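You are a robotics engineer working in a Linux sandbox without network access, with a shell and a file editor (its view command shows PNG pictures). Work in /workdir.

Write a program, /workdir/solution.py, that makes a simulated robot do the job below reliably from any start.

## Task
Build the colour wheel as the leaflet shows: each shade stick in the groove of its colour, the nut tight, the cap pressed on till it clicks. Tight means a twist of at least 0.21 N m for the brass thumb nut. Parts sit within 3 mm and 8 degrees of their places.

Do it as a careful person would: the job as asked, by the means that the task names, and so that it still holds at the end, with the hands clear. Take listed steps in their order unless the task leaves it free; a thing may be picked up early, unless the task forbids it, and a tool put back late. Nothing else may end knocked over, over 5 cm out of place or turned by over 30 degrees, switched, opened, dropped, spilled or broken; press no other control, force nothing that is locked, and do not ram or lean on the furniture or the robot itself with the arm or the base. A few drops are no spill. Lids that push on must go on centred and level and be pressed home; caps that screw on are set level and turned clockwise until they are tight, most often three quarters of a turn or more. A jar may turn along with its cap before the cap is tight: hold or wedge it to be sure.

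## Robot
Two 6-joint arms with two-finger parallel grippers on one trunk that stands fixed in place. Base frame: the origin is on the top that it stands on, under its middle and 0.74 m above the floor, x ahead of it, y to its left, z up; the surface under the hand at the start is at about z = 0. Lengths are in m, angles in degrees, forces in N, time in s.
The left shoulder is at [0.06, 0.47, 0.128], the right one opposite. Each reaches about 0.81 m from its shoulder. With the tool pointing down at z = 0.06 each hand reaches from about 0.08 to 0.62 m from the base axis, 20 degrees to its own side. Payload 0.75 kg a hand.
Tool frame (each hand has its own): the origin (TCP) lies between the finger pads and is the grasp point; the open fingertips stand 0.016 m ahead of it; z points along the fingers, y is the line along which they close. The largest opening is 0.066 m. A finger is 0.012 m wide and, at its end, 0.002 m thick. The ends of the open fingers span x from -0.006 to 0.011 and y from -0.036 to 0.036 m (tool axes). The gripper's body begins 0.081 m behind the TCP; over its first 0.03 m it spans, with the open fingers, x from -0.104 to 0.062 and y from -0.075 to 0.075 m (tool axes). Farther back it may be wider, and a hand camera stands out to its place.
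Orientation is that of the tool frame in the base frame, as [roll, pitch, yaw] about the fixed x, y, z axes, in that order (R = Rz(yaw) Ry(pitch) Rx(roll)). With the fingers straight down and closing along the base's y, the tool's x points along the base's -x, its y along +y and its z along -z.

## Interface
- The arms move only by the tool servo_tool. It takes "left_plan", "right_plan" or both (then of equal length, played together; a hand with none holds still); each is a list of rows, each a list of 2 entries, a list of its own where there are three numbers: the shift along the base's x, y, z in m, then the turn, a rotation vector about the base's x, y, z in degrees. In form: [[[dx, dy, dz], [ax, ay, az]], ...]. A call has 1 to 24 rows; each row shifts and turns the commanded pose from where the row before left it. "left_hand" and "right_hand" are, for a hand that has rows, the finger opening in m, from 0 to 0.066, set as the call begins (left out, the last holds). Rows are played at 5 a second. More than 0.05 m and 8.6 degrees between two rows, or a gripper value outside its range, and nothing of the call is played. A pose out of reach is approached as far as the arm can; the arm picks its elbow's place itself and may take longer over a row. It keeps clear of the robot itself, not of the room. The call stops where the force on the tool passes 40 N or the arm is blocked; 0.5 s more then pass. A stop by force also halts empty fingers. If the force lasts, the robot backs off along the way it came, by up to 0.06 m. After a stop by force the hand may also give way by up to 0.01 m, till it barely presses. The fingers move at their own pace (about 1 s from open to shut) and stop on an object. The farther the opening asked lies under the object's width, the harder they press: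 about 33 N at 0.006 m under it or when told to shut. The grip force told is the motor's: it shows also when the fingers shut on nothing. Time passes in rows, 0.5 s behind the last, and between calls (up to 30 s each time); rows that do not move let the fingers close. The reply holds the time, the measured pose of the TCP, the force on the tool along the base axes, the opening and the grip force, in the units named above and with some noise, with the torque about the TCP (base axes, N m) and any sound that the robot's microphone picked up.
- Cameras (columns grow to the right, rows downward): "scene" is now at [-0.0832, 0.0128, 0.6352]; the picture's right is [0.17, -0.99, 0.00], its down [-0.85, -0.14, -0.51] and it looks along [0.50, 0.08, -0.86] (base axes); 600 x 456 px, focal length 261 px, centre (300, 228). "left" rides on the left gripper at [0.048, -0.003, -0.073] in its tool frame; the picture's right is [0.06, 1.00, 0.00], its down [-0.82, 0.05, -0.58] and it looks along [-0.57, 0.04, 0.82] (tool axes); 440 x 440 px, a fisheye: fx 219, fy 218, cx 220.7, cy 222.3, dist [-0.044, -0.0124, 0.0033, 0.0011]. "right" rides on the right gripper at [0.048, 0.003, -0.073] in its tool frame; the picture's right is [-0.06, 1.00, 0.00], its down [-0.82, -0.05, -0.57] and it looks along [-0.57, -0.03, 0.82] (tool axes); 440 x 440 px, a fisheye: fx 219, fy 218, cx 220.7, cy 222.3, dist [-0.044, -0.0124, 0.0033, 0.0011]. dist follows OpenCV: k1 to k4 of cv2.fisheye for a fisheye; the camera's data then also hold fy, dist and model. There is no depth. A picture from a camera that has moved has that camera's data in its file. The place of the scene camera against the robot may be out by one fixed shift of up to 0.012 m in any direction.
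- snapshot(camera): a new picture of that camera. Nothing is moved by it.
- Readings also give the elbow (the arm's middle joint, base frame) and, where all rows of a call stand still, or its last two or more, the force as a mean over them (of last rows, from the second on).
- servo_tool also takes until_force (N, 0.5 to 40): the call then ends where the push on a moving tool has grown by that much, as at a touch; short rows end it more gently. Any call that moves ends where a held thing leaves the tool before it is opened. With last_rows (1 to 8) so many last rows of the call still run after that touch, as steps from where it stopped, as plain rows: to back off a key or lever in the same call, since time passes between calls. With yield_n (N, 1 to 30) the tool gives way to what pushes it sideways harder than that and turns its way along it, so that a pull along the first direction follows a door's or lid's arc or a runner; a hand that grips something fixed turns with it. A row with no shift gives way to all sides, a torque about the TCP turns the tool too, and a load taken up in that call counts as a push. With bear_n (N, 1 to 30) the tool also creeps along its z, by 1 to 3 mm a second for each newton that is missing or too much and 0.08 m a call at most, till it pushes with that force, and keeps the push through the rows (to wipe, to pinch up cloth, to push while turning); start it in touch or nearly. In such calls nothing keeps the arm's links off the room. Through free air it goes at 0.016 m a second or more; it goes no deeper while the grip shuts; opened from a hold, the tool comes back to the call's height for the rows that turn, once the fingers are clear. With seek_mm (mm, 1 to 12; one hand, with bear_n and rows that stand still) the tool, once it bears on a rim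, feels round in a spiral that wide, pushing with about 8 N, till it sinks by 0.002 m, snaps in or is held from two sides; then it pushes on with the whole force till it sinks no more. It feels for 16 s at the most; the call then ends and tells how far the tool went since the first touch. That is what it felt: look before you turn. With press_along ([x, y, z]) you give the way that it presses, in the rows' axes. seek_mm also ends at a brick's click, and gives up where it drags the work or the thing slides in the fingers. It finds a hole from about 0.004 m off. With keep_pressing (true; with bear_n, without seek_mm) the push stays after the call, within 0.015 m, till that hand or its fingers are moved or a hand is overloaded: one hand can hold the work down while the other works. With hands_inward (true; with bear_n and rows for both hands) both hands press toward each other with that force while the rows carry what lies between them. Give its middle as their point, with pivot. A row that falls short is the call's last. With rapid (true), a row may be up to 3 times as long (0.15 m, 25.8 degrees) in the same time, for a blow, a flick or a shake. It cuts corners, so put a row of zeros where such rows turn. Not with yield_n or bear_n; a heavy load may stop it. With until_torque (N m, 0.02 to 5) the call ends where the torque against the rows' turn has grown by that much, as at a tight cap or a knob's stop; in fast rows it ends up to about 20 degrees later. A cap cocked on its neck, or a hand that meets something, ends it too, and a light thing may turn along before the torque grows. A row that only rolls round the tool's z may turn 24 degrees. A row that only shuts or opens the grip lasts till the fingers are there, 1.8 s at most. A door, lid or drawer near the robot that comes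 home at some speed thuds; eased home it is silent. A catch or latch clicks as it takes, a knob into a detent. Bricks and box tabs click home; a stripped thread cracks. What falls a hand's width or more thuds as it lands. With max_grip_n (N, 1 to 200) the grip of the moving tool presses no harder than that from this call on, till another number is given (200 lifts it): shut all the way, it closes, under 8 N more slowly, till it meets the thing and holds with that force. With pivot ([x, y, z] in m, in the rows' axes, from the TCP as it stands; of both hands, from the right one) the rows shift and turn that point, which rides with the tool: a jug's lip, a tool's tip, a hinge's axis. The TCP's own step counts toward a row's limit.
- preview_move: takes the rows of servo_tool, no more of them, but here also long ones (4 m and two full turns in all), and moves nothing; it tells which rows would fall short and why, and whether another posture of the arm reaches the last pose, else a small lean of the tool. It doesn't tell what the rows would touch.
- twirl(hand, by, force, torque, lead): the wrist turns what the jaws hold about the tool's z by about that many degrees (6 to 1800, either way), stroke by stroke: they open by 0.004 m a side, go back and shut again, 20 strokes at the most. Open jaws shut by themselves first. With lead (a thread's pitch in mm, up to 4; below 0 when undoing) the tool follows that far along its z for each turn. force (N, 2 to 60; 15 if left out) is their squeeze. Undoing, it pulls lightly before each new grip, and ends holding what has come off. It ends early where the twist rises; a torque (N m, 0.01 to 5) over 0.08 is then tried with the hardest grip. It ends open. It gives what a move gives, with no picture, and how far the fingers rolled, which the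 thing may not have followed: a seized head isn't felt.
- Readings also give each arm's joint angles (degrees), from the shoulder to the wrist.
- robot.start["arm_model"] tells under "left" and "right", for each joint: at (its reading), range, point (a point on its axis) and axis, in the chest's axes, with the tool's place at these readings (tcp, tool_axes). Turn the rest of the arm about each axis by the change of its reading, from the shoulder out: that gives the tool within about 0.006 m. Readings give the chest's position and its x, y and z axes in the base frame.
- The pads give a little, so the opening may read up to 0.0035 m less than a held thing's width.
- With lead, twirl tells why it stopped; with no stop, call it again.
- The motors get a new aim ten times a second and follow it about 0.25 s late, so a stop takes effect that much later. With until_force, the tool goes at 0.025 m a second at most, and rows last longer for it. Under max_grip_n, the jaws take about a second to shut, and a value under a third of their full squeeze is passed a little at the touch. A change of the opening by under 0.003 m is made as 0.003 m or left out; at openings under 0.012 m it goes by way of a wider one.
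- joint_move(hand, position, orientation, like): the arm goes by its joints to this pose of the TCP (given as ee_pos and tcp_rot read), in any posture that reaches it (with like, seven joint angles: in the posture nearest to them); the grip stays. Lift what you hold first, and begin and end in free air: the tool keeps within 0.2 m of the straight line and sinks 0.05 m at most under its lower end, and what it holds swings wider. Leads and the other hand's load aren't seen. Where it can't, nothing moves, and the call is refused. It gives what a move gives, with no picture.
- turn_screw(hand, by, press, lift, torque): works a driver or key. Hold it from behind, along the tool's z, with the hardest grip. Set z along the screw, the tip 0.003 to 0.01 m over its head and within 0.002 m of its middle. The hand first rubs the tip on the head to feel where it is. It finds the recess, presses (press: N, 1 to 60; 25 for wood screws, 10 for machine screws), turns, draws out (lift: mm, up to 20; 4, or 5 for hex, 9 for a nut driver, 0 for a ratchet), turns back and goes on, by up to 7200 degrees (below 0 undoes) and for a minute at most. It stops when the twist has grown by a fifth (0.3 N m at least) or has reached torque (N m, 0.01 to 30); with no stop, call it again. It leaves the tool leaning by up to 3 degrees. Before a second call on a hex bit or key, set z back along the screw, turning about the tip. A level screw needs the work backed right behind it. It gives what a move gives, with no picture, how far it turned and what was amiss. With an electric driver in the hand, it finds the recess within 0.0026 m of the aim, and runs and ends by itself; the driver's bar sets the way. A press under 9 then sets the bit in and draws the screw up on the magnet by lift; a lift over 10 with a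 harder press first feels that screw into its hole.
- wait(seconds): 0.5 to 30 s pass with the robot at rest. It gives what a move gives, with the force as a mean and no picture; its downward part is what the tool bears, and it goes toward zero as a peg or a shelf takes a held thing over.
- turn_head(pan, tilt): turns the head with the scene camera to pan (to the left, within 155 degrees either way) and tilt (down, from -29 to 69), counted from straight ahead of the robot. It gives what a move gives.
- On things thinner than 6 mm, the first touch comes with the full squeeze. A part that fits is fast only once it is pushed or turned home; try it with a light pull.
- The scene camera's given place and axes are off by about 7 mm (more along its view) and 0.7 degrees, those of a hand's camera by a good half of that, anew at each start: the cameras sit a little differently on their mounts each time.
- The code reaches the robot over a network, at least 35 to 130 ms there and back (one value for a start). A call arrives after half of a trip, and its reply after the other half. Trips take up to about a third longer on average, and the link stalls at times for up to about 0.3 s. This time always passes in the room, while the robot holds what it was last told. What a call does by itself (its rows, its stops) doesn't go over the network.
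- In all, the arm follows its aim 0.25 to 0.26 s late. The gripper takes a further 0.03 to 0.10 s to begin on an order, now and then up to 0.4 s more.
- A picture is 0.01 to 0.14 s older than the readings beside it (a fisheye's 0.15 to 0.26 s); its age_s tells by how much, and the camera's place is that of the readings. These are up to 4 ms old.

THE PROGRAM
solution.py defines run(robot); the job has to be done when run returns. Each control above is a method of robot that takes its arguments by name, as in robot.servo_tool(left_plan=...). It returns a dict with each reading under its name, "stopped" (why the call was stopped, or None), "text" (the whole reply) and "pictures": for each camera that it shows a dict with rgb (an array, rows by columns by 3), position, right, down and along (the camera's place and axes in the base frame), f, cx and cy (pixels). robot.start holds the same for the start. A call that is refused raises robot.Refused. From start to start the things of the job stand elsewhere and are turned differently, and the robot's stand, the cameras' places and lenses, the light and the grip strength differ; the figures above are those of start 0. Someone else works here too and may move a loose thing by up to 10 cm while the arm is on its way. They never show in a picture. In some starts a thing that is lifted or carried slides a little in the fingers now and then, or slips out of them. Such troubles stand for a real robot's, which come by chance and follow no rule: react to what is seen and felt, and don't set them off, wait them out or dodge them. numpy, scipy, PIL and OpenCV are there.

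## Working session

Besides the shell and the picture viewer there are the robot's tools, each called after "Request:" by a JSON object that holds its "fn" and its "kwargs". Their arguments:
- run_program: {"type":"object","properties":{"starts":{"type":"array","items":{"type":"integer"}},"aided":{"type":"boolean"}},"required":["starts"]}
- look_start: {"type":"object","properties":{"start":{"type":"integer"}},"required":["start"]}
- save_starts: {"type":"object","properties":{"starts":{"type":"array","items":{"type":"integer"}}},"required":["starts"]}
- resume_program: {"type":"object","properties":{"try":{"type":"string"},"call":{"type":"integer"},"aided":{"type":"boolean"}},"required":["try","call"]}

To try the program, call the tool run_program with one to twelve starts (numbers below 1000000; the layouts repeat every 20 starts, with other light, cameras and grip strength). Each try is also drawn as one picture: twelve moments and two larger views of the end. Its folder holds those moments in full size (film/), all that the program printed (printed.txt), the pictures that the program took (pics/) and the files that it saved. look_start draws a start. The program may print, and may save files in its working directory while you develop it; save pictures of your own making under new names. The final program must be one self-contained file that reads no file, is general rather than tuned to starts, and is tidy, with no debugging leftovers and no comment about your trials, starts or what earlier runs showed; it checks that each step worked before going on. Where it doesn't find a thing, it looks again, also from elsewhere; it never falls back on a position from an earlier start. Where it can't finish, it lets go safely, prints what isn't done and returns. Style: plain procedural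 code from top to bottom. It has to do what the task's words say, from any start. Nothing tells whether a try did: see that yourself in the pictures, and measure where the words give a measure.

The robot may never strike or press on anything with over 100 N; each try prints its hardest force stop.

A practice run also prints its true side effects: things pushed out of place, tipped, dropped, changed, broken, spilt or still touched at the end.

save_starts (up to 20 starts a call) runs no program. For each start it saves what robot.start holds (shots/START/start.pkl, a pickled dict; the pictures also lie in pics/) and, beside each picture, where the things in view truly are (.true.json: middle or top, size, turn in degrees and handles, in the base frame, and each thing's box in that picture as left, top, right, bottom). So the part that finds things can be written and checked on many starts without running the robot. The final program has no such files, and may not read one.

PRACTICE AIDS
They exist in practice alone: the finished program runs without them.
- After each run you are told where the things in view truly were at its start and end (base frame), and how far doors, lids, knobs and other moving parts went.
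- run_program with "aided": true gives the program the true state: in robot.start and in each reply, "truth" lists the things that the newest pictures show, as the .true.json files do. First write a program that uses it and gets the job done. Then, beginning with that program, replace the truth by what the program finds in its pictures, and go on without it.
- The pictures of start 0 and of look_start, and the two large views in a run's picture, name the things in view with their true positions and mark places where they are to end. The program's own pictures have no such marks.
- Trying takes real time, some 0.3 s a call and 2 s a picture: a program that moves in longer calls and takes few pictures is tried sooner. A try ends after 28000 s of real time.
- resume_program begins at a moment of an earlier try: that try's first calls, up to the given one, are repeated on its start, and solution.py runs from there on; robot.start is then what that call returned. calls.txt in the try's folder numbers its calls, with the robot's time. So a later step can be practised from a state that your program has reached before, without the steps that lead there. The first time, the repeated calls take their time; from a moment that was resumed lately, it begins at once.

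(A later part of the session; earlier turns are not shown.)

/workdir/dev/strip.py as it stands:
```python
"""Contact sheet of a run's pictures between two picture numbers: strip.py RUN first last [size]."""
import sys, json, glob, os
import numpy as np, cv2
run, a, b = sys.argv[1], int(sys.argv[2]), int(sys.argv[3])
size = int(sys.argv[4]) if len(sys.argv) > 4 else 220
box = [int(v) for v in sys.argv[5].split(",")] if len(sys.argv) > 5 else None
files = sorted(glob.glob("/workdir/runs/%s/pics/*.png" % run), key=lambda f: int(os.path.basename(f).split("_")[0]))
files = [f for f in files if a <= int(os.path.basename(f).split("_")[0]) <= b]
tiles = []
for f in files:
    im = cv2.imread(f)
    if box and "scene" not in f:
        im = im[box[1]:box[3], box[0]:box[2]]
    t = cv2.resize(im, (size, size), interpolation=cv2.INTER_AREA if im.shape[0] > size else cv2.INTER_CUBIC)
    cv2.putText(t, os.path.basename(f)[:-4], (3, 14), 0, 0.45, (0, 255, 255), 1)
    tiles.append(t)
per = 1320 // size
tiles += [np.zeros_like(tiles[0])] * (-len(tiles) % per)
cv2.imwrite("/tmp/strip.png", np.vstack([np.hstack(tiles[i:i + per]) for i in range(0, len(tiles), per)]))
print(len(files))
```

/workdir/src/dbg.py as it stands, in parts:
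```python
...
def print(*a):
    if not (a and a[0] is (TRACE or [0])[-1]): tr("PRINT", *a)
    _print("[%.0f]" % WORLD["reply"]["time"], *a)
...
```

Request:
{"fn": "run_program", "kwargs": {"starts": [702,703,704,707,710,711,713,714,715,718]}}

```text
start 702: the program ran to its end; ended at 1202 s after 826 calls; force stops 0; side effects: none; picture: runs/074_start702/film.png
truly, at the start (base frame, m): wheel stand middle [0.365, -0.002, 0.071], turned -90.0 degrees; red shade stick middle [0.387, 0.25, 0.019], turned 90.0 degrees; orange shade stick middle [0.431, -0.229, 0.019], turned -90.0 degrees; yellow shade stick middle [0.255, 0.25, 0.019], turned 90.0 degrees; green shade stick middle [0.299, -0.229, 0.019], turned -90.0 degrees; teal shade stick middle [0.475, 0.25, 0.019], turned 90.0 degrees; blue shade stick middle [0.343, -0.229, 0.019], turned -90.0 degrees; purple shade stick middle [0.299, 0.25, 0.019], turned 90.0 degrees; pink shade stick middle [0.475, -0.229, 0.019], turned -90.0 degrees; brown shade stick middle [0.255, -0.229, 0.019], turned -90.0 degrees; black shade stick middle [0.431, 0.25, 0.019], turned 90.0 degrees; grey shade stick middle [0.387, -0.229, 0.019], turned -90.0 degrees; white shade stick middle [0.343, 0.25, 0.019], turned 90.0 degrees; black wheel cover middle [0.435, 0.145, 0.019], turned -90.0 degrees; pink grip sleeve middle [0.489, -0.051, 0.026], turned -26.0 degrees; wide washer middle [0.365, -0.14, 0.017], turned -90.0 degrees
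truly, at the end (base frame, m): wheel stand middle [0.365, -0.001, 0.071], turned -93.0 degrees; red shade stick middle [0.431, -0.005, 0.048], turned -4.0 degrees; orange shade stick middle [0.42, -0.038, 0.048], turned -33.0 degrees; yellow shade stick middle [0.395, -0.06, 0.048], turned -63.0 degrees; green shade stick middle [0.361, -0.067, 0.048], turned -92.0 degrees; teal shade stick middle [0.329, -0.057, 0.048], turned -123.0 degrees; blue shade stick middle [0.305, -0.031, 0.048], turned -153.0 degrees; purple shade stick middle [0.299, 0.002, 0.048], turned 177.0 degrees; pink shade stick middle [0.309, 0.035, 0.048], turned 147.0 degrees; brown shade stick middle [0.335, 0.057, 0.048], turned 117.0 degrees; black shade stick middle [0.368, 0.065, 0.048], turned 87.0 degrees; grey shade stick middle [0.401, 0.054, 0.048], turned 57.0 degrees; white shade stick middle [0.424, 0.028, 0.048], turned 27.0 degrees; black wheel cover middle [0.365, -0.002, 0.059], turned 174.0 degrees; pink grip sleeve middle [0.364, -0.002, 0.088], turned 0.0 degrees; brass thumb nut middle [0.365, -0.001, 0.116], turned 16.0 degrees
Trouble with the cover: the white stick is not seen in its groove.
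Trouble with the cover: stopped in row 7 (left hand): the held thing left the tool.
The nut took a twist of 0.34 N m.
The wheel is built: the sticks lie in their grooves, the nut is tight and the cap has clicked.

start 703: the program ran to its end; ended at 1087 s after 792 calls; force stops 0; side effects: none; picture: runs/074_start703/film.png
truly, at the start (base frame, m): wheel stand middle [0.283, -0.021, 0.071], turned 86.0 degrees; red shade stick middle [0.287, 0.25, 0.019], turned 90.0 degrees; orange shade stick middle [0.331, -0.23, 0.019], turned -90.0 degrees; yellow shade stick middle [0.155, 0.25, 0.019], turned 90.0 degrees; green shade stick middle [0.199, -0.23, 0.019], turned -90.0 degrees; teal shade stick middle [0.375, 0.25, 0.019], turned 90.0 degrees; blue shade stick middle [0.243, -0.23, 0.019], turned -90.0 degrees; purple shade stick middle [0.199, 0.25, 0.019], turned 90.0 degrees; pink shade stick middle [0.375, -0.23, 0.019], turned -90.0 degrees; brown shade stick middle [0.155, -0.23, 0.019], turned -90.0 degrees; black shade stick middle [0.331, 0.25, 0.019], turned 90.0 degrees; grey shade stick middle [0.287, -0.23, 0.019], turned -90.0 degrees; white shade stick middle [0.243, 0.25, 0.019], turned 90.0 degrees; black wheel cover middle [0.326, 0.129, 0.019], turned -8.0 degrees; pink grip sleeve middle [0.362, -0.155, 0.026], turned 178.0 degrees; wide washer middle [0.265, -0.14, 0.017], turned -90.0 degrees
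truly, at the end (base frame, m): wheel stand middle [0.281, -0.016, 0.071], turned 80.0 degrees; red shade stick middle [0.216, -0.004, 0.048], turned 170.0 degrees; orange shade stick middle [0.23, 0.027, 0.048], turned 140.0 degrees; yellow shade stick middle [0.259, 0.046, 0.048], turned 110.0 degrees; green shade stick middle [0.293, 0.049, 0.048], turned 80.0 degrees; teal shade stick middle [0.324, 0.034, 0.048], turned 50.0 degrees; blue shade stick middle [0.343, 0.006, 0.048], turned 20.0 degrees; purple shade stick middle [0.346, -0.028, 0.048], turned -10.0 degrees; pink shade stick middle [0.331, -0.059, 0.048], turned -40.0 degrees; brown shade stick middle [0.303, -0.079, 0.048], turned -70.0 degrees; black shade stick middle [0.269, -0.081, 0.048], turned -100.0 degrees; grey shade stick middle [0.238, -0.067, 0.048], turned -129.0 degrees; white shade stick middle [0.218, -0.038, 0.048], turned -160.0 degrees; black wheel cover middle [0.281, -0.017, 0.059], turned 62.0 degrees; pink grip sleeve middle [0.28, -0.016, 0.088], turned -157.0 degrees; wide washer middle [0.281, -0.016, 0.107], turned 115.0 degrees
The nut took a twist of 0.27 N m.
The wheel is built: the sticks lie in their grooves, the nut is tight and the cap has clicked.

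start 704: the program ran to its end; ended at 1048 s after 784 calls; force stops 0; side effects: none; picture: runs/074_start704/film.png
truly, at the start (base frame, m): wheel stand middle [0.234, 0.044, 0.071], turned -3.0 degrees; red shade stick middle [0.337, 0.25, 0.019], turned 90.0 degrees; orange shade stick middle [0.381, -0.229, 0.019], turned -90.0 degrees; yellow shade stick middle [0.205, 0.25, 0.019], turned 90.0 degrees; green shade stick middle [0.249, -0.229, 0.019], turned -90.0 degrees; teal shade stick middle [0.425, 0.25, 0.019], turned 90.0 degrees; blue shade stick middle [0.293, -0.229, 0.019], turned -90.0 degrees; purple shade stick middle [0.249, 0.25, 0.019], turned 90.0 degrees; pink shade stick middle [0.425, -0.229, 0.019], turned -90.0 degrees; brown shade stick middle [0.205, -0.229, 0.019], turned -90.0 degrees; black shade stick middle [0.381, 0.25, 0.019], turned 90.0 degrees; grey shade stick middle [0.337, -0.229, 0.019], turned -90.0 degrees; white shade stick middle [0.293, 0.25, 0.019], turned 90.0 degrees; black wheel cover middle [0.408, 0.134, 0.019], turned -20.0 degrees; pink grip sleeve middle [0.429, 0.037, 0.026], turned -41.0 degrees; wide washer middle [0.315, -0.14, 0.017], turned -90.0 degrees
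truly, at the end (base frame, m): wheel stand middle [0.234, 0.043, 0.071], turned -4.0 degrees; red shade stick middle [0.24, 0.11, 0.048], turned 86.0 degrees; orange shade stick middle [0.272, 0.099, 0.048], turned 56.0 degrees; yellow shade stick middle [0.294, 0.072, 0.048], turned 26.0 degrees; green shade stick middle [0.3, 0.038, 0.048], turned -4.0 degrees; teal shade stick middle [0.289, 0.006, 0.048], turned -34.0 degrees; blue shade stick middle [0.263, -0.016, 0.048], turned -64.0 degrees; purple shade stick middle [0.229, -0.023, 0.048], turned -94.0 degrees; pink shade stick middle [0.197, -0.011, 0.048], turned -124.0 degrees; brown shade stick middle [0.174, 0.015, 0.048], turned -154.0 degrees; black shade stick middle [0.168, 0.049, 0.048], turned 176.0 degrees; grey shade stick middle [0.18, 0.081, 0.048], turned 146.0 degrees; white shade stick middle [0.206, 0.104, 0.048], turned 115.0 degrees; black wheel cover middle [0.235, 0.044, 0.059], turned -56.0 degrees; pink grip sleeve middle [0.234, 0.043, 0.088], turned -43.0 degrees; wide washer middle [0.234, 0.043, 0.107], turned -37.0 degrees
The nut took a twist of 0.32 N m.
The wheel is built: the sticks lie in their grooves, the nut is tight and the cap has clicked.

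start 707: the program ran to its end; ended at 1054 s after 740 calls; force stops 0; side effects: none; picture: runs/074_start707/film.png
truly, at the start (base frame, m): wheel stand middle [0.193, 0.003, 0.071], turned 75.0 degrees; red shade stick middle [0.337, 0.25, 0.019], turned 90.0 degrees; orange shade stick middle [0.381, -0.23, 0.019], turned -90.0 degrees; yellow shade stick middle [0.205, 0.25, 0.019], turned 90.0 degrees; green shade stick middle [0.249, -0.23, 0.019], turned -90.0 degrees; teal shade stick middle [0.425, 0.25, 0.019], turned 90.0 degrees; blue shade stick middle [0.293, -0.23, 0.019], turned -90.0 degrees; purple shade stick middle [0.249, 0.25, 0.019], turned 90.0 degrees; pink shade stick middle [0.425, -0.23, 0.019], turned -90.0 degrees; brown shade stick middle [0.205, -0.23, 0.019], turned -90.0 degrees; black shade stick middle [0.381, 0.25, 0.019], turned 90.0 degrees; grey shade stick middle [0.337, -0.23, 0.019], turned -90.0 degrees; white shade stick middle [0.293, 0.25, 0.019], turned 90.0 degrees; black wheel cover middle [0.392, 0.061, 0.019], turned 30.0 degrees; pink grip sleeve middle [0.361, -0.095, 0.026], turned 68.0 degrees; wide washer middle [0.315, -0.14, 0.017], turned -90.0 degrees
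truly, at the end (base frame, m): wheel stand middle [0.192, 0.002, 0.071], turned 68.0 degrees; red shade stick middle [0.131, 0.027, 0.048], turned 158.0 degrees; orange shade stick middle [0.152, 0.054, 0.048], turned 128.0 degrees; yellow shade stick middle [0.183, 0.067, 0.048], turned 99.0 degrees; green shade stick middle [0.217, 0.063, 0.048], turned 68.0 degrees; teal shade stick middle [0.244, 0.043, 0.048], turned 38.0 degrees; blue shade stick middle [0.258, 0.011, 0.048], turned 8.0 degrees; purple shade stick middle [0.253, -0.023, 0.048], turned -22.0 degrees; pink shade stick middle [0.233, -0.051, 0.048], turned -52.0 degrees; brown shade stick middle [0.202, -0.064, 0.048], turned -81.0 degrees; black shade stick middle [0.168, -0.06, 0.048], turned -111.0 degrees; grey shade stick middle [0.14, -0.04, 0.048], turned -142.0 degrees; white shade stick middle [0.127, -0.007, 0.048], turned -173.0 degrees; black wheel cover middle [0.192, 0.002, 0.059], turned -54.0 degrees; pink grip sleeve middle [0.192, 0.002, 0.088], turned 74.0 degrees; brass thumb nut middle [0.192, 0.002, 0.116], turned -94.0 degrees
The nut took a twist of 0.34 N m.
The wheel is built: the sticks lie in their grooves, the nut is tight and the cap has clicked.

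start 710: the program ran to its end; ended at 1105 s after 762 calls; force stops 0; side effects: none; picture: runs/074_start710/film.png
truly, at the start (base frame, m): wheel stand middle [0.267, -0.024, 0.071], turned 158.0 degrees; red shade stick middle [0.387, 0.2, 0.019], turned 90.0 degrees; orange shade stick middle [0.431, -0.28, 0.019], turned -90.0 degrees; yellow shade stick middle [0.255, 0.2, 0.019], turned 90.0 degrees; green shade stick middle [0.299, -0.28, 0.019], turned -90.0 degrees; teal shade stick middle [0.475, 0.2, 0.019], turned 90.0 degrees; blue shade stick middle [0.343, -0.28, 0.019], turned -90.0 degrees; purple shade stick middle [0.299, 0.2, 0.019], turned 90.0 degrees; pink shade stick middle [0.475, -0.28, 0.019], turned -90.0 degrees; brown shade stick middle [0.255, -0.28, 0.019], turned -90.0 degrees; black shade stick middle [0.431, 0.2, 0.019], turned 90.0 degrees; grey shade stick middle [0.387, -0.28, 0.019], turned -90.0 degrees; white shade stick middle [0.343, 0.2, 0.019], turned 90.0 degrees; black wheel cover middle [0.435, 0.095, 0.019], turned -90.0 degrees; pink grip sleeve middle [0.472, 0.024, 0.026], turned 103.0 degrees; wide washer middle [0.365, -0.19, 0.017], turned -90.0 degrees
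truly, at the end (base frame, m): wheel stand middle [0.267, -0.024, 0.071], turned 158.0 degrees; red shade stick middle [0.242, -0.085, 0.048], turned -112.0 degrees; orange shade stick middle [0.214, -0.064, 0.048], turned -142.0 degrees; yellow shade stick middle [0.201, -0.032, 0.048], turned -172.0 degrees; green shade stick middle [0.206, 0.002, 0.048], turned 158.0 degrees; teal shade stick middle [0.227, 0.029, 0.048], turned 128.0 degrees; blue shade stick middle [0.259, 0.042, 0.048], turned 98.0 degrees; purple shade stick middle [0.293, 0.038, 0.048], turned 68.0 degrees; pink shade stick middle [0.32, 0.017, 0.048], turned 38.0 degrees; brown shade stick middle [0.333, -0.015, 0.048], turned 8.0 degrees; black shade stick middle [0.329, -0.049, 0.048], turned -22.0 degrees; grey shade stick middle [0.307, -0.076, 0.048], turned -52.0 degrees; white shade stick middle [0.276, -0.089, 0.048], turned -82.0 degrees; black wheel cover middle [0.267, -0.023, 0.059], turned 123.0 degrees; pink grip sleeve middle [0.268, -0.024, 0.088], turned 80.0 degrees; wide washer middle [0.267, -0.023, 0.107], turned -25.0 degrees
The nut took a twist of 0.35 N m.
The wheel is built: the sticks lie in their grooves, the nut is tight and the cap has clicked.

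start 711: the program ran to its end; ended at 1183 s after 761 calls; force stops 0; side effects: none; picture: runs/074_start711/film.png
truly, at the start (base frame, m): wheel stand middle [0.178, -0.008, 0.07], turned 13.0 degrees; red shade stick middle [0.337, 0.25, 0.019], turned 90.0 degrees; orange shade stick middle [0.381, -0.23, 0.019], turned -90.0 degrees; yellow shade stick middle [0.205, 0.25, 0.019], turned 90.0 degrees; green shade stick middle [0.249, -0.23, 0.019], turned -90.0 degrees; teal shade stick middle [0.425, 0.25, 0.019], turned 90.0 degrees; blue shade stick middle [0.293, -0.23, 0.019], turned -90.0 degrees; purple shade stick middle [0.249, 0.25, 0.019], turned 90.0 degrees; pink shade stick middle [0.425, -0.23, 0.019], turned -90.0 degrees; brown shade stick middle [0.205, -0.23, 0.019], turned -90.0 degrees; black shade stick middle [0.381, 0.25, 0.019], turned 90.0 degrees; grey shade stick middle [0.337, -0.23, 0.019], turned -90.0 degrees; white shade stick middle [0.293, 0.25, 0.019], turned 90.0 degrees; black wheel cover middle [0.385, 0.145, 0.019], turned -90.0 degrees; pink grip sleeve middle [0.402, -0.025, 0.026], turned 142.0 degrees; wide washer middle [0.315, -0.14, 0.017], turned -90.0 degrees
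truly, at the end (base frame, m): wheel stand middle [0.166, -0.005, 0.069], turned 13.0 degrees; red shade stick middle [0.154, 0.06, 0.044], turned 102.0 degrees; orange shade stick middle [0.188, 0.058, 0.048], turned 73.0 degrees; yellow shade stick middle [0.217, 0.04, 0.052], turned 44.0 degrees; green shade stick middle [0.232, 0.009, 0.054], turned 13.0 degrees; teal shade stick middle [0.231, -0.025, 0.054], turned -18.0 degrees; blue shade stick middle [0.212, -0.054, 0.051], turned -49.0 degrees; purple shade stick middle [0.182, -0.071, 0.048], turned -78.0 degrees; pink shade stick middle [0.148, -0.069, 0.043], turned -107.0 degrees; brown shade stick middle [0.119, -0.05, 0.039], turned -137.0 degrees; black shade stick middle [0.104, -0.019, 0.037], turned -167.0 degrees; grey shade stick middle [0.106, 0.015, 0.038], turned 162.0 degrees; white shade stick middle [0.123, 0.044, 0.04], turned 133.0 degrees; black wheel cover middle [0.167, -0.005, 0.057], turned -79.0 degrees; pink grip sleeve middle [0.163, -0.005, 0.085], turned 151.0 degrees; wide washer middle [0.161, -0.005, 0.104], turned -79.0 degrees
The nut took a twist of 0.30 N m.
The wheel is built: the sticks lie in their grooves, the nut is tight and the cap has clicked.

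start 713: the program ran to its end; ended at 1046 s after 762 calls; force stops 0; side effects: none; picture: runs/074_start713/film.png
truly, at the start (base frame, m): wheel stand middle [0.27, 0.002, 0.071], turned -91.0 degrees; red shade stick middle [0.295, 0.253, 0.019], turned 89.0 degrees; orange shade stick middle [0.333, -0.227, 0.019], turned -91.0 degrees; yellow shade stick middle [0.163, 0.255, 0.019], turned 89.0 degrees; green shade stick middle [0.201, -0.225, 0.019], turned -91.0 degrees; teal shade stick middle [0.383, 0.252, 0.019], turned 89.0 degrees; blue shade stick middle [0.245, -0.225, 0.019], turned -91.0 degrees; purple shade stick middle [0.207, 0.254, 0.019], turned 89.0 degrees; pink shade stick middle [0.377, -0.227, 0.019], turned -91.0 degrees; brown shade stick middle [0.157, -0.224, 0.019], turned -91.0 degrees; black shade stick middle [0.339, 0.252, 0.019], turned 89.0 degrees; grey shade stick middle [0.289, -0.226, 0.019], turned -91.0 degrees; white shade stick middle [0.251, 0.254, 0.019], turned 89.0 degrees; black wheel cover middle [0.342, 0.148, 0.019], turned -91.0 degrees; pink grip sleeve middle [0.338, -0.122, 0.026], turned 47.0 degrees; wide washer middle [0.268, -0.136, 0.017], turned -91.0 degrees
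truly, at the end (base frame, m): wheel stand middle [0.27, 0.001, 0.071], turned -91.0 degrees; red shade stick middle [0.336, -0.001, 0.048], turned -1.0 degrees; orange shade stick middle [0.326, -0.034, 0.048], turned -31.0 degrees; yellow shade stick middle [0.301, -0.057, 0.048], turned -61.0 degrees; green shade stick middle [0.268, -0.065, 0.048], turned -91.0 degrees; teal shade stick middle [0.235, -0.055, 0.048], turned -121.0 degrees; blue shade stick middle [0.212, -0.03, 0.048], turned -151.0 degrees; purple shade stick middle [0.204, 0.003, 0.048], turned 179.0 degrees; pink shade stick middle [0.214, 0.036, 0.048], turned 149.0 degrees; brown shade stick middle [0.239, 0.06, 0.048], turned 118.0 degrees; black shade stick middle [0.272, 0.068, 0.048], turned 88.0 degrees; grey shade stick middle [0.305, 0.058, 0.048], turned 59.0 degrees; white shade stick middle [0.329, 0.033, 0.048], turned 29.0 degrees; black wheel cover middle [0.27, 0.001, 0.059], turned -34.0 degrees; pink grip sleeve middle [0.27, 0.002, 0.088], turned 26.0 degrees; wide washer middle [0.27, 0.001, 0.107], turned -35.0 degrees
The nut took a twist of 0.35 N m.
The wheel is built: the sticks lie in their grooves, the nut is tight and the cap has clicked.

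start 714: the program ran to its end; ended at 1234 s after 849 calls; force stops 0; side effects: none; picture: runs/074_start714/film.png
truly, at the start (base frame, m): wheel stand middle [0.332, -0.012, 0.071], turned -78.0 degrees; red shade stick middle [0.337, 0.25, 0.019], turned 90.0 degrees; orange shade stick middle [0.381, -0.229, 0.019], turned -90.0 degrees; yellow shade stick middle [0.205, 0.25, 0.019], turned 90.0 degrees; green shade stick middle [0.249, -0.229, 0.019], turned -90.0 degrees; teal shade stick middle [0.425, 0.25, 0.019], turned 90.0 degrees; blue shade stick middle [0.293, -0.229, 0.019], turned -90.0 degrees; purple shade stick middle [0.249, 0.25, 0.019], turned 90.0 degrees; pink shade stick middle [0.425, -0.229, 0.019], turned -90.0 degrees; brown shade stick middle [0.205, -0.229, 0.019], turned -90.0 degrees; black shade stick middle [0.381, 0.25, 0.019], turned 90.0 degrees; grey shade stick middle [0.337, -0.229, 0.019], turned -90.0 degrees; white shade stick middle [0.293, 0.25, 0.019], turned 90.0 degrees; black wheel cover middle [0.385, 0.145, 0.019], turned -90.0 degrees; pink grip sleeve middle [0.473, -0.086, 0.019], turned 102.0 degrees; wide washer middle [0.315, -0.14, 0.017], turned -90.0 degrees
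truly, at the end (base frame, m): wheel stand middle [0.331, -0.01, 0.071], turned -85.0 degrees; red shade stick middle [0.397, -0.004, 0.048], turned 6.0 degrees; orange shade stick middle [0.39, -0.038, 0.048], turned -25.0 degrees; yellow shade stick middle [0.368, -0.064, 0.048], turned -55.0 degrees; green shade stick middle [0.336, -0.076, 0.048], turned -85.0 degrees; teal shade stick middle [0.302, -0.07, 0.048], turned -115.0 degrees; blue shade stick middle [0.276, -0.048, 0.048], turned -145.0 degrees; purple shade stick middle [0.264, -0.016, 0.048], turned -175.0 degrees; pink shade stick middle [0.27, 0.018, 0.048], turned 155.0 degrees; brown shade stick middle [0.293, 0.044, 0.048], turned 125.0 degrees; black shade stick middle [0.325, 0.057, 0.048], turned 95.0 degrees; grey shade stick middle [0.359, 0.05, 0.048], turned 65.0 degrees; white shade stick middle [0.385, 0.028, 0.048], turned 35.0 degrees; black wheel cover middle [0.33, -0.01, 0.059], turned 32.0 degrees; pink grip sleeve middle [0.33, -0.011, 0.088], turned 126.0 degrees; wide washer middle [0.331, -0.01, 0.107], turned 88.0 degrees
Trouble with the sleeve: the sleeve is not seen in its place.
The nut took a twist of 0.29 N m.
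The wheel is built: the sticks lie in their grooves, the nut is tight and the cap has clicked.

start 715: the program ran to its end; ended at 1171 s after 797 calls; force stops 0; side effects: none; picture: runs/074_start715/film.png
truly, at the start (base frame, m): wheel stand middle [0.315, -0.002, 0.071], turned -90.0 degrees; red shade stick middle [0.337, 0.25, 0.019], turned 90.0 degrees; orange shade stick middle [0.381, -0.23, 0.019], turned -90.0 degrees; yellow shade stick middle [0.205, 0.25, 0.019], turned 90.0 degrees; green shade stick middle [0.249, -0.23, 0.019], turned -90.0 degrees; teal shade stick middle [0.425, 0.25, 0.019], turned 90.0 degrees; blue shade stick middle [0.293, -0.23, 0.019], turned -90.0 degrees; purple shade stick middle [0.249, 0.25, 0.019], turned 90.0 degrees; pink shade stick middle [0.425, -0.23, 0.019], turned -90.0 degrees; brown shade stick middle [0.205, -0.23, 0.019], turned -90.0 degrees; black shade stick middle [0.381, 0.25, 0.019], turned 90.0 degrees; grey shade stick middle [0.337, -0.23, 0.019], turned -90.0 degrees; white shade stick middle [0.293, 0.25, 0.019], turned 90.0 degrees; black wheel cover middle [0.385, 0.145, 0.019], turned -90.0 degrees; pink grip sleeve middle [0.444, -0.101, 0.026], turned -91.0 degrees; wide washer middle [0.315, -0.14, 0.017], turned -90.0 degrees
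truly, at the end (base frame, m): wheel stand middle [0.313, 0.002, 0.071], turned -95.0 degrees; red shade stick middle [0.379, -0.004, 0.048], turned -4.0 degrees; orange shade stick middle [0.367, -0.036, 0.048], turned -35.0 degrees; yellow shade stick middle [0.341, -0.058, 0.048], turned -65.0 degrees; green shade stick middle [0.307, -0.064, 0.048], turned -94.0 degrees; teal shade stick middle [0.275, -0.053, 0.048], turned -124.0 degrees; blue shade stick middle [0.253, -0.027, 0.048], turned -154.0 degrees; purple shade stick middle [0.246, 0.007, 0.048], turned 176.0 degrees; pink shade stick middle [0.258, 0.039, 0.048], turned 146.0 degrees; brown shade stick middle [0.284, 0.062, 0.048], turned 117.0 degrees; black shade stick middle [0.318, 0.068, 0.048], turned 85.0 degrees; grey shade stick middle [0.35, 0.057, 0.048], turned 56.0 degrees; white shade stick middle [0.373, 0.03, 0.048], turned 26.0 degrees; black wheel cover middle [0.312, 0.001, 0.06], turned 145.0 degrees; pink grip sleeve middle [0.313, 0.001, 0.088], turned -98.0 degrees; wide washer middle [0.312, 0.002, 0.107], turned -32.0 degrees
Trouble with the yellow stick: the yellow stick is not where it was.
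The nut took a twist of 0.35 N m.
The wheel is built: the sticks lie in their grooves, the nut is tight and the cap has clicked.

start 718: the program ran to its end; ended at 1128 s after 802 calls; force stops 0; side effects: none; picture: runs/074_start718/film.png
truly, at the start (base frame, m): wheel stand middle [0.252, -0.034, 0.071], turned -69.0 degrees; red shade stick middle [0.387, 0.2, 0.019], turned 90.0 degrees; orange shade stick middle [0.431, -0.279, 0.019], turned -90.0 degrees; yellow shade stick middle [0.255, 0.2, 0.019], turned 90.0 degrees; green shade stick middle [0.299, -0.279, 0.019], turned -90.0 degrees; teal shade stick middle [0.475, 0.2, 0.019], turned 90.0 degrees; blue shade stick middle [0.343, -0.279, 0.019], turned -90.0 degrees; purple shade stick middle [0.299, 0.2, 0.019], turned 90.0 degrees; pink shade stick middle [0.475, -0.279, 0.019], turned -90.0 degrees; brown shade stick middle [0.255, -0.279, 0.019], turned -90.0 degrees; black shade stick middle [0.431, 0.2, 0.019], turned 90.0 degrees; grey shade stick middle [0.387, -0.279, 0.019], turned -90.0 degrees; white shade stick middle [0.343, 0.2, 0.019], turned 90.0 degrees; black wheel cover middle [0.469, -0.004, 0.019], turned -100.0 degrees; pink grip sleeve middle [0.442, -0.097, 0.026], turned 139.0 degrees; wide washer middle [0.365, -0.19, 0.017], turned -90.0 degrees
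truly, at the end (base frame, m): wheel stand middle [0.254, -0.035, 0.071], turned -83.0 degrees; red shade stick middle [0.32, -0.026, 0.048], turned 7.0 degrees; orange shade stick middle [0.315, -0.061, 0.048], turned -23.0 degrees; yellow shade stick middle [0.294, -0.088, 0.048], turned -53.0 degrees; green shade stick middle [0.262, -0.101, 0.048], turned -83.0 degrees; teal shade stick middle [0.228, -0.096, 0.048], turned -112.0 degrees; blue shade stick middle [0.2, -0.075, 0.048], turned -143.0 degrees; purple shade stick middle [0.188, -0.043, 0.048], turned -173.0 degrees; pink shade stick middle [0.192, -0.009, 0.048], turned 157.0 degrees; brown shade stick middle [0.214, 0.018, 0.048], turned 127.0 degrees; black shade stick middle [0.246, 0.031, 0.048], turned 97.0 degrees; grey shade stick middle [0.279, 0.026, 0.048], turned 67.0 degrees; white shade stick middle [0.306, 0.005, 0.048], turned 37.0 degrees; black wheel cover middle [0.253, -0.035, 0.059], turned -124.0 degrees; pink grip sleeve middle [0.253, -0.035, 0.088], turned 161.0 degrees; wide washer middle [0.253, -0.034, 0.107], turned -25.0 degrees
The nut took a twist of 0.27 N m.
The wheel is built: the sticks lie in their grooves, the nut is tight and the cap has clicked.
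```

```bash
cd /workdir; md5sum solution.py; cat dev/ends.py; ls runs/074_start702 runs/074_start702/film; ls runs/074_start702/pics | tail -8
```

```text
21105132074c41fa022e19cee6bb0669  solution.py
"""Crops of the post from the last hand-camera pictures of the given runs."""
import sys, json, glob, os, re
import numpy as np, cv2
sys.path.insert(0, "/workdir/dev")
import lib
rows = []
for spec in sys.argv[1:]:
    run, x, y = spec.split(",")
    files = sorted(glob.glob("/workdir/runs/%s/pics/*.png" % run), key=lambda f: int(os.path.basename(f).split("_")[0]))
    files = [f for f in files if "scene" not in f][-5:]
    tiles = []
    for f in files:
        d = json.load(open(f[:-4] + ".json"))
        im = cv2.imread(f)
        d["pose"] = lib.camera_pose(d)
        u, v = lib.pixels(d, np.array([float(x), float(y), 0.112]))
        u, v = int(np.clip(u, 65, 375)), int(np.clip(v, 65, 375))
        t = cv2.resize(im[v - 65:v + 65, u - 65:u + 65], None, fx=2, fy=2, interpolation=cv2.INTER_CUBIC)
        cv2.putText(t, run[4:] + " " + os.path.basename(f)[:-4], (3, 14), 0, 0.45, (0, 255, 255), 1)
        tiles.append(t)
    rows.append(np.hstack(tiles))
cv2.imwrite("/tmp/ends.png", np.vstack(rows))
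runs/074_start702:
calls.txt
film
film.png
pics
printed.txt
solution.py

runs/074_start702/film:
00_0s.png
01_44s.png
02_74s.png
03_161s.png
04_258s.png
05_362s.png
06_556s.png
07_646s.png
08_736s.png
09_860s.png
10_1008s.png
11_1202s.png
854_left.json
854_left.png
859_left.json
859_left.png
872_left.json
872_left.png
876_left.json
876_left.png
```

```bash
cd /workdir; python3 dev/ends.py 074_start702,0.365,-0.001 074_start703,0.281,-0.016 074_start704,0.234,0.043 074_start707,0.192,0.002 074_start710,0.267,-0.024; cp /tmp/ends.png /tmp/ends1.png; python3 dev/ends.py 074_start711,0.160,-0.005 074_start713,0.27,0.001 074_start714,0.331,-0.01 074_start715,0.313,0.002 074_start718,0.254,-0.035; cp /tmp/ends.png /tmp/ends2.png; for r in runs/074_*; do echo $r $(grep -i -c "snap\b\|heard" $r/calls.txt); done; tail -5 runs/074_start702/calls.txt | cut -c1-250
```

```text
runs/074_start702 0
runs/074_start703 0
runs/074_start704 0
runs/074_start707 0
runs/074_start710 0
runs/074_start711 0
runs/074_start713 0
runs/074_start714 0
runs/074_start715 0
runs/074_start718 0
822 1191.9 s snapshot
823 1194.0 s joint_move
824 1199.5 s servo_tool
825 1201.0 s servo_tool
826 1201.8 s joint_move
```

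View /tmp/ends1.png

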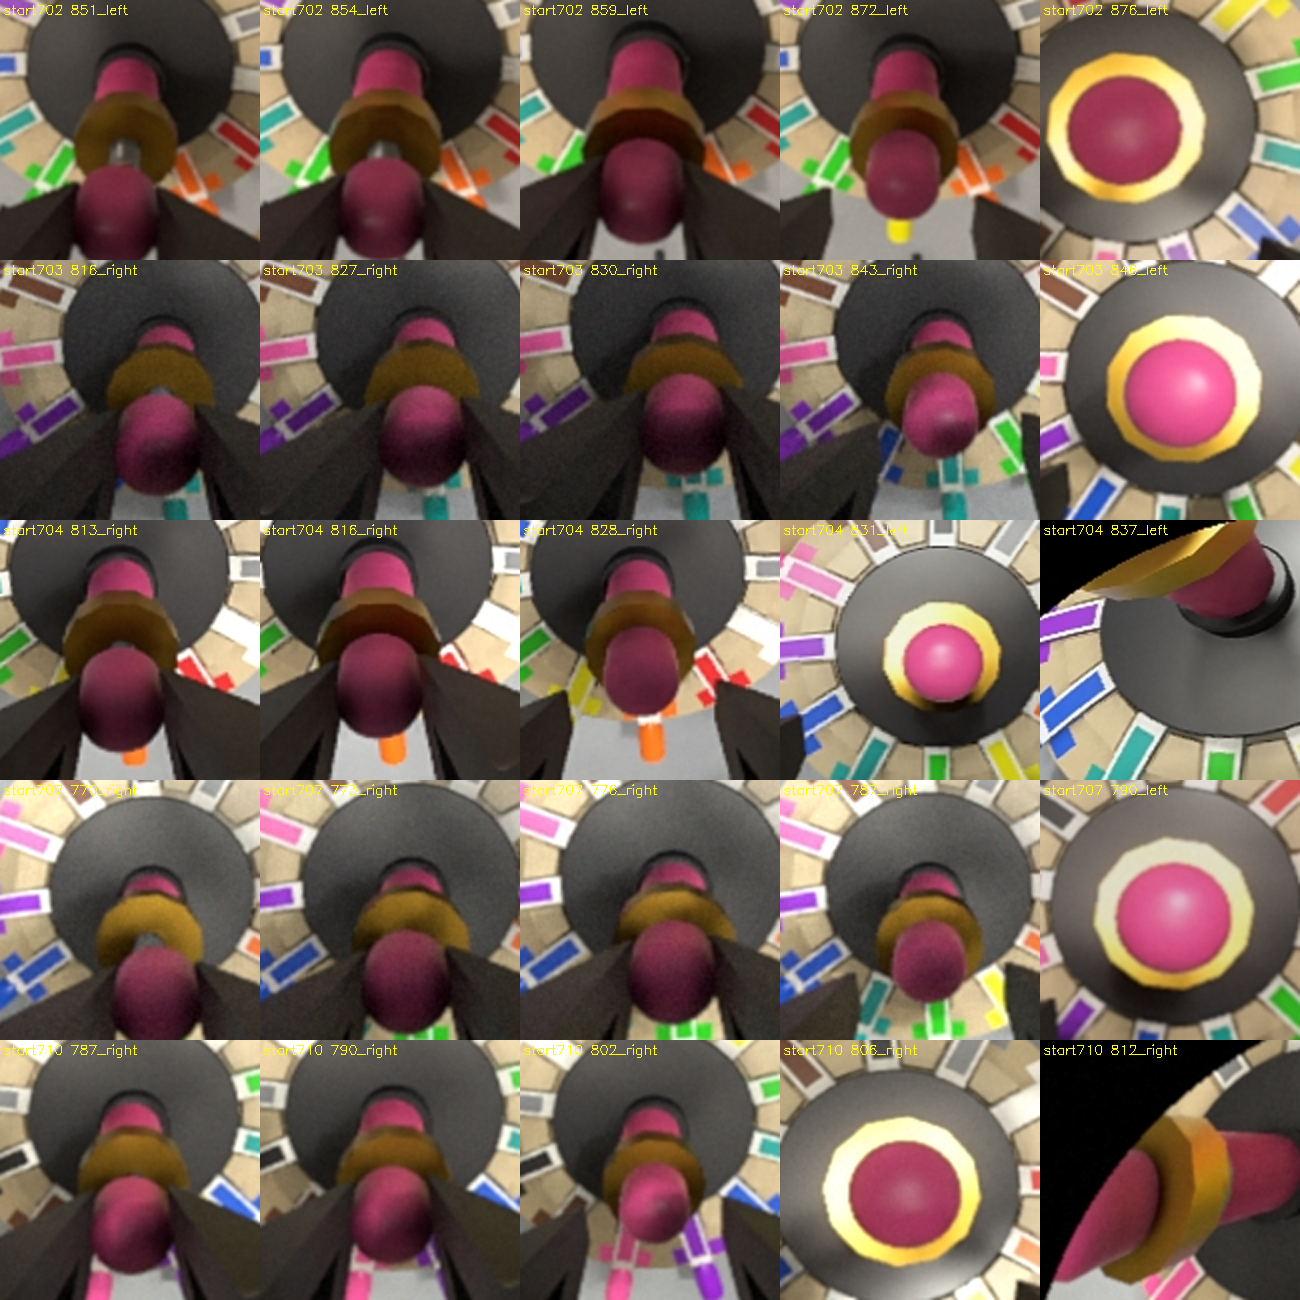

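View /tmp/ends2.png

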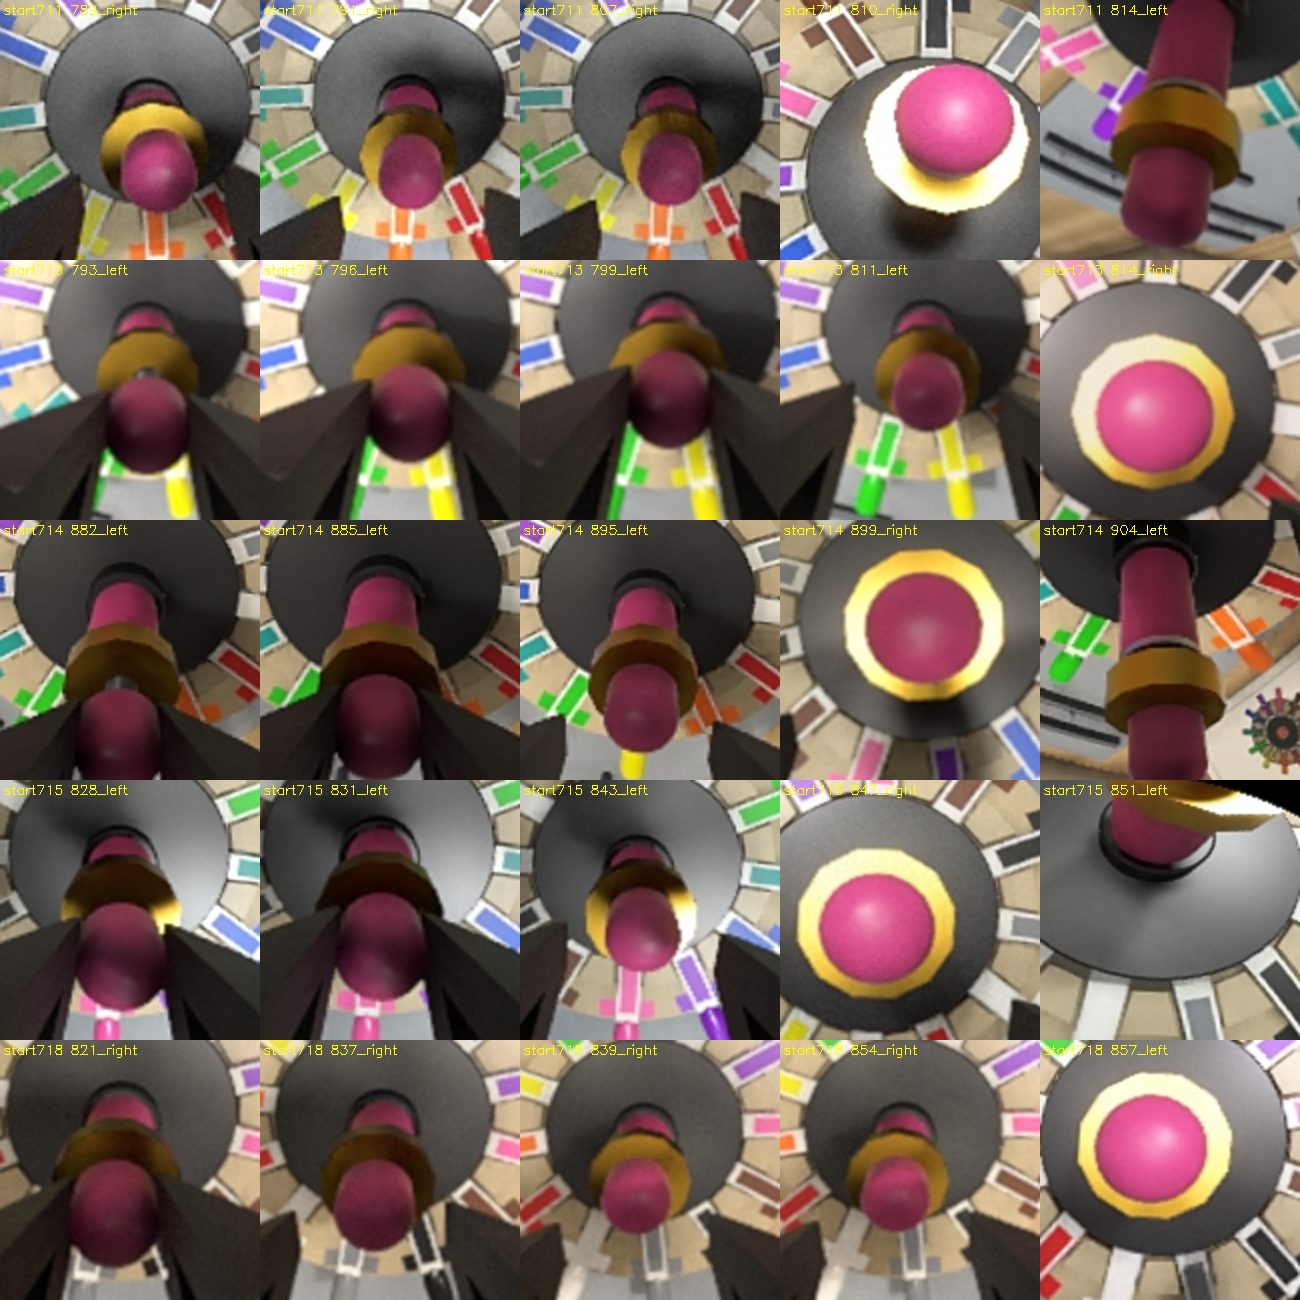

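```bash
cd /workdir; python3 - <<'E'
import glob,os
for r in ('702','714','715'):
    fs=sorted(glob.glob(f'runs/074_start{r}/pics/*.png'), key=lambda f:int(os.path.basename(f).split('_')[0]))
    n=[os.path.basename(f)[:-4] for f in fs]
    print(r,[(x) for x in n if 'scene' in x])
E
```

```text
702 ['000_scene', '008_scene', '057_scene', '497_scene', '501_scene', '507_scene', '513_scene', '538_scene', '542_scene', '564_scene']
714 ['000_scene', '008_scene', '057_scene', '489_scene', '615_scene', '658_scene', '902_scene']
715 ['000_scene', '008_scene', '057_scene', '173_scene', '177_scene', '518_scene', '849_scene']
```

```bash
cd /workdir; python3 dev/strip.py 074_start702 490 545 330; cp /tmp/strip.png /tmp/s1.png; python3 dev/strip.py 074_start714 575 625 264; cp /tmp/strip.png /tmp/s2.png; python3 dev/strip.py 074_start715 160 186 330; cp /tmp/strip.png /tmp/s3.png
```

```text
18
10
7
```

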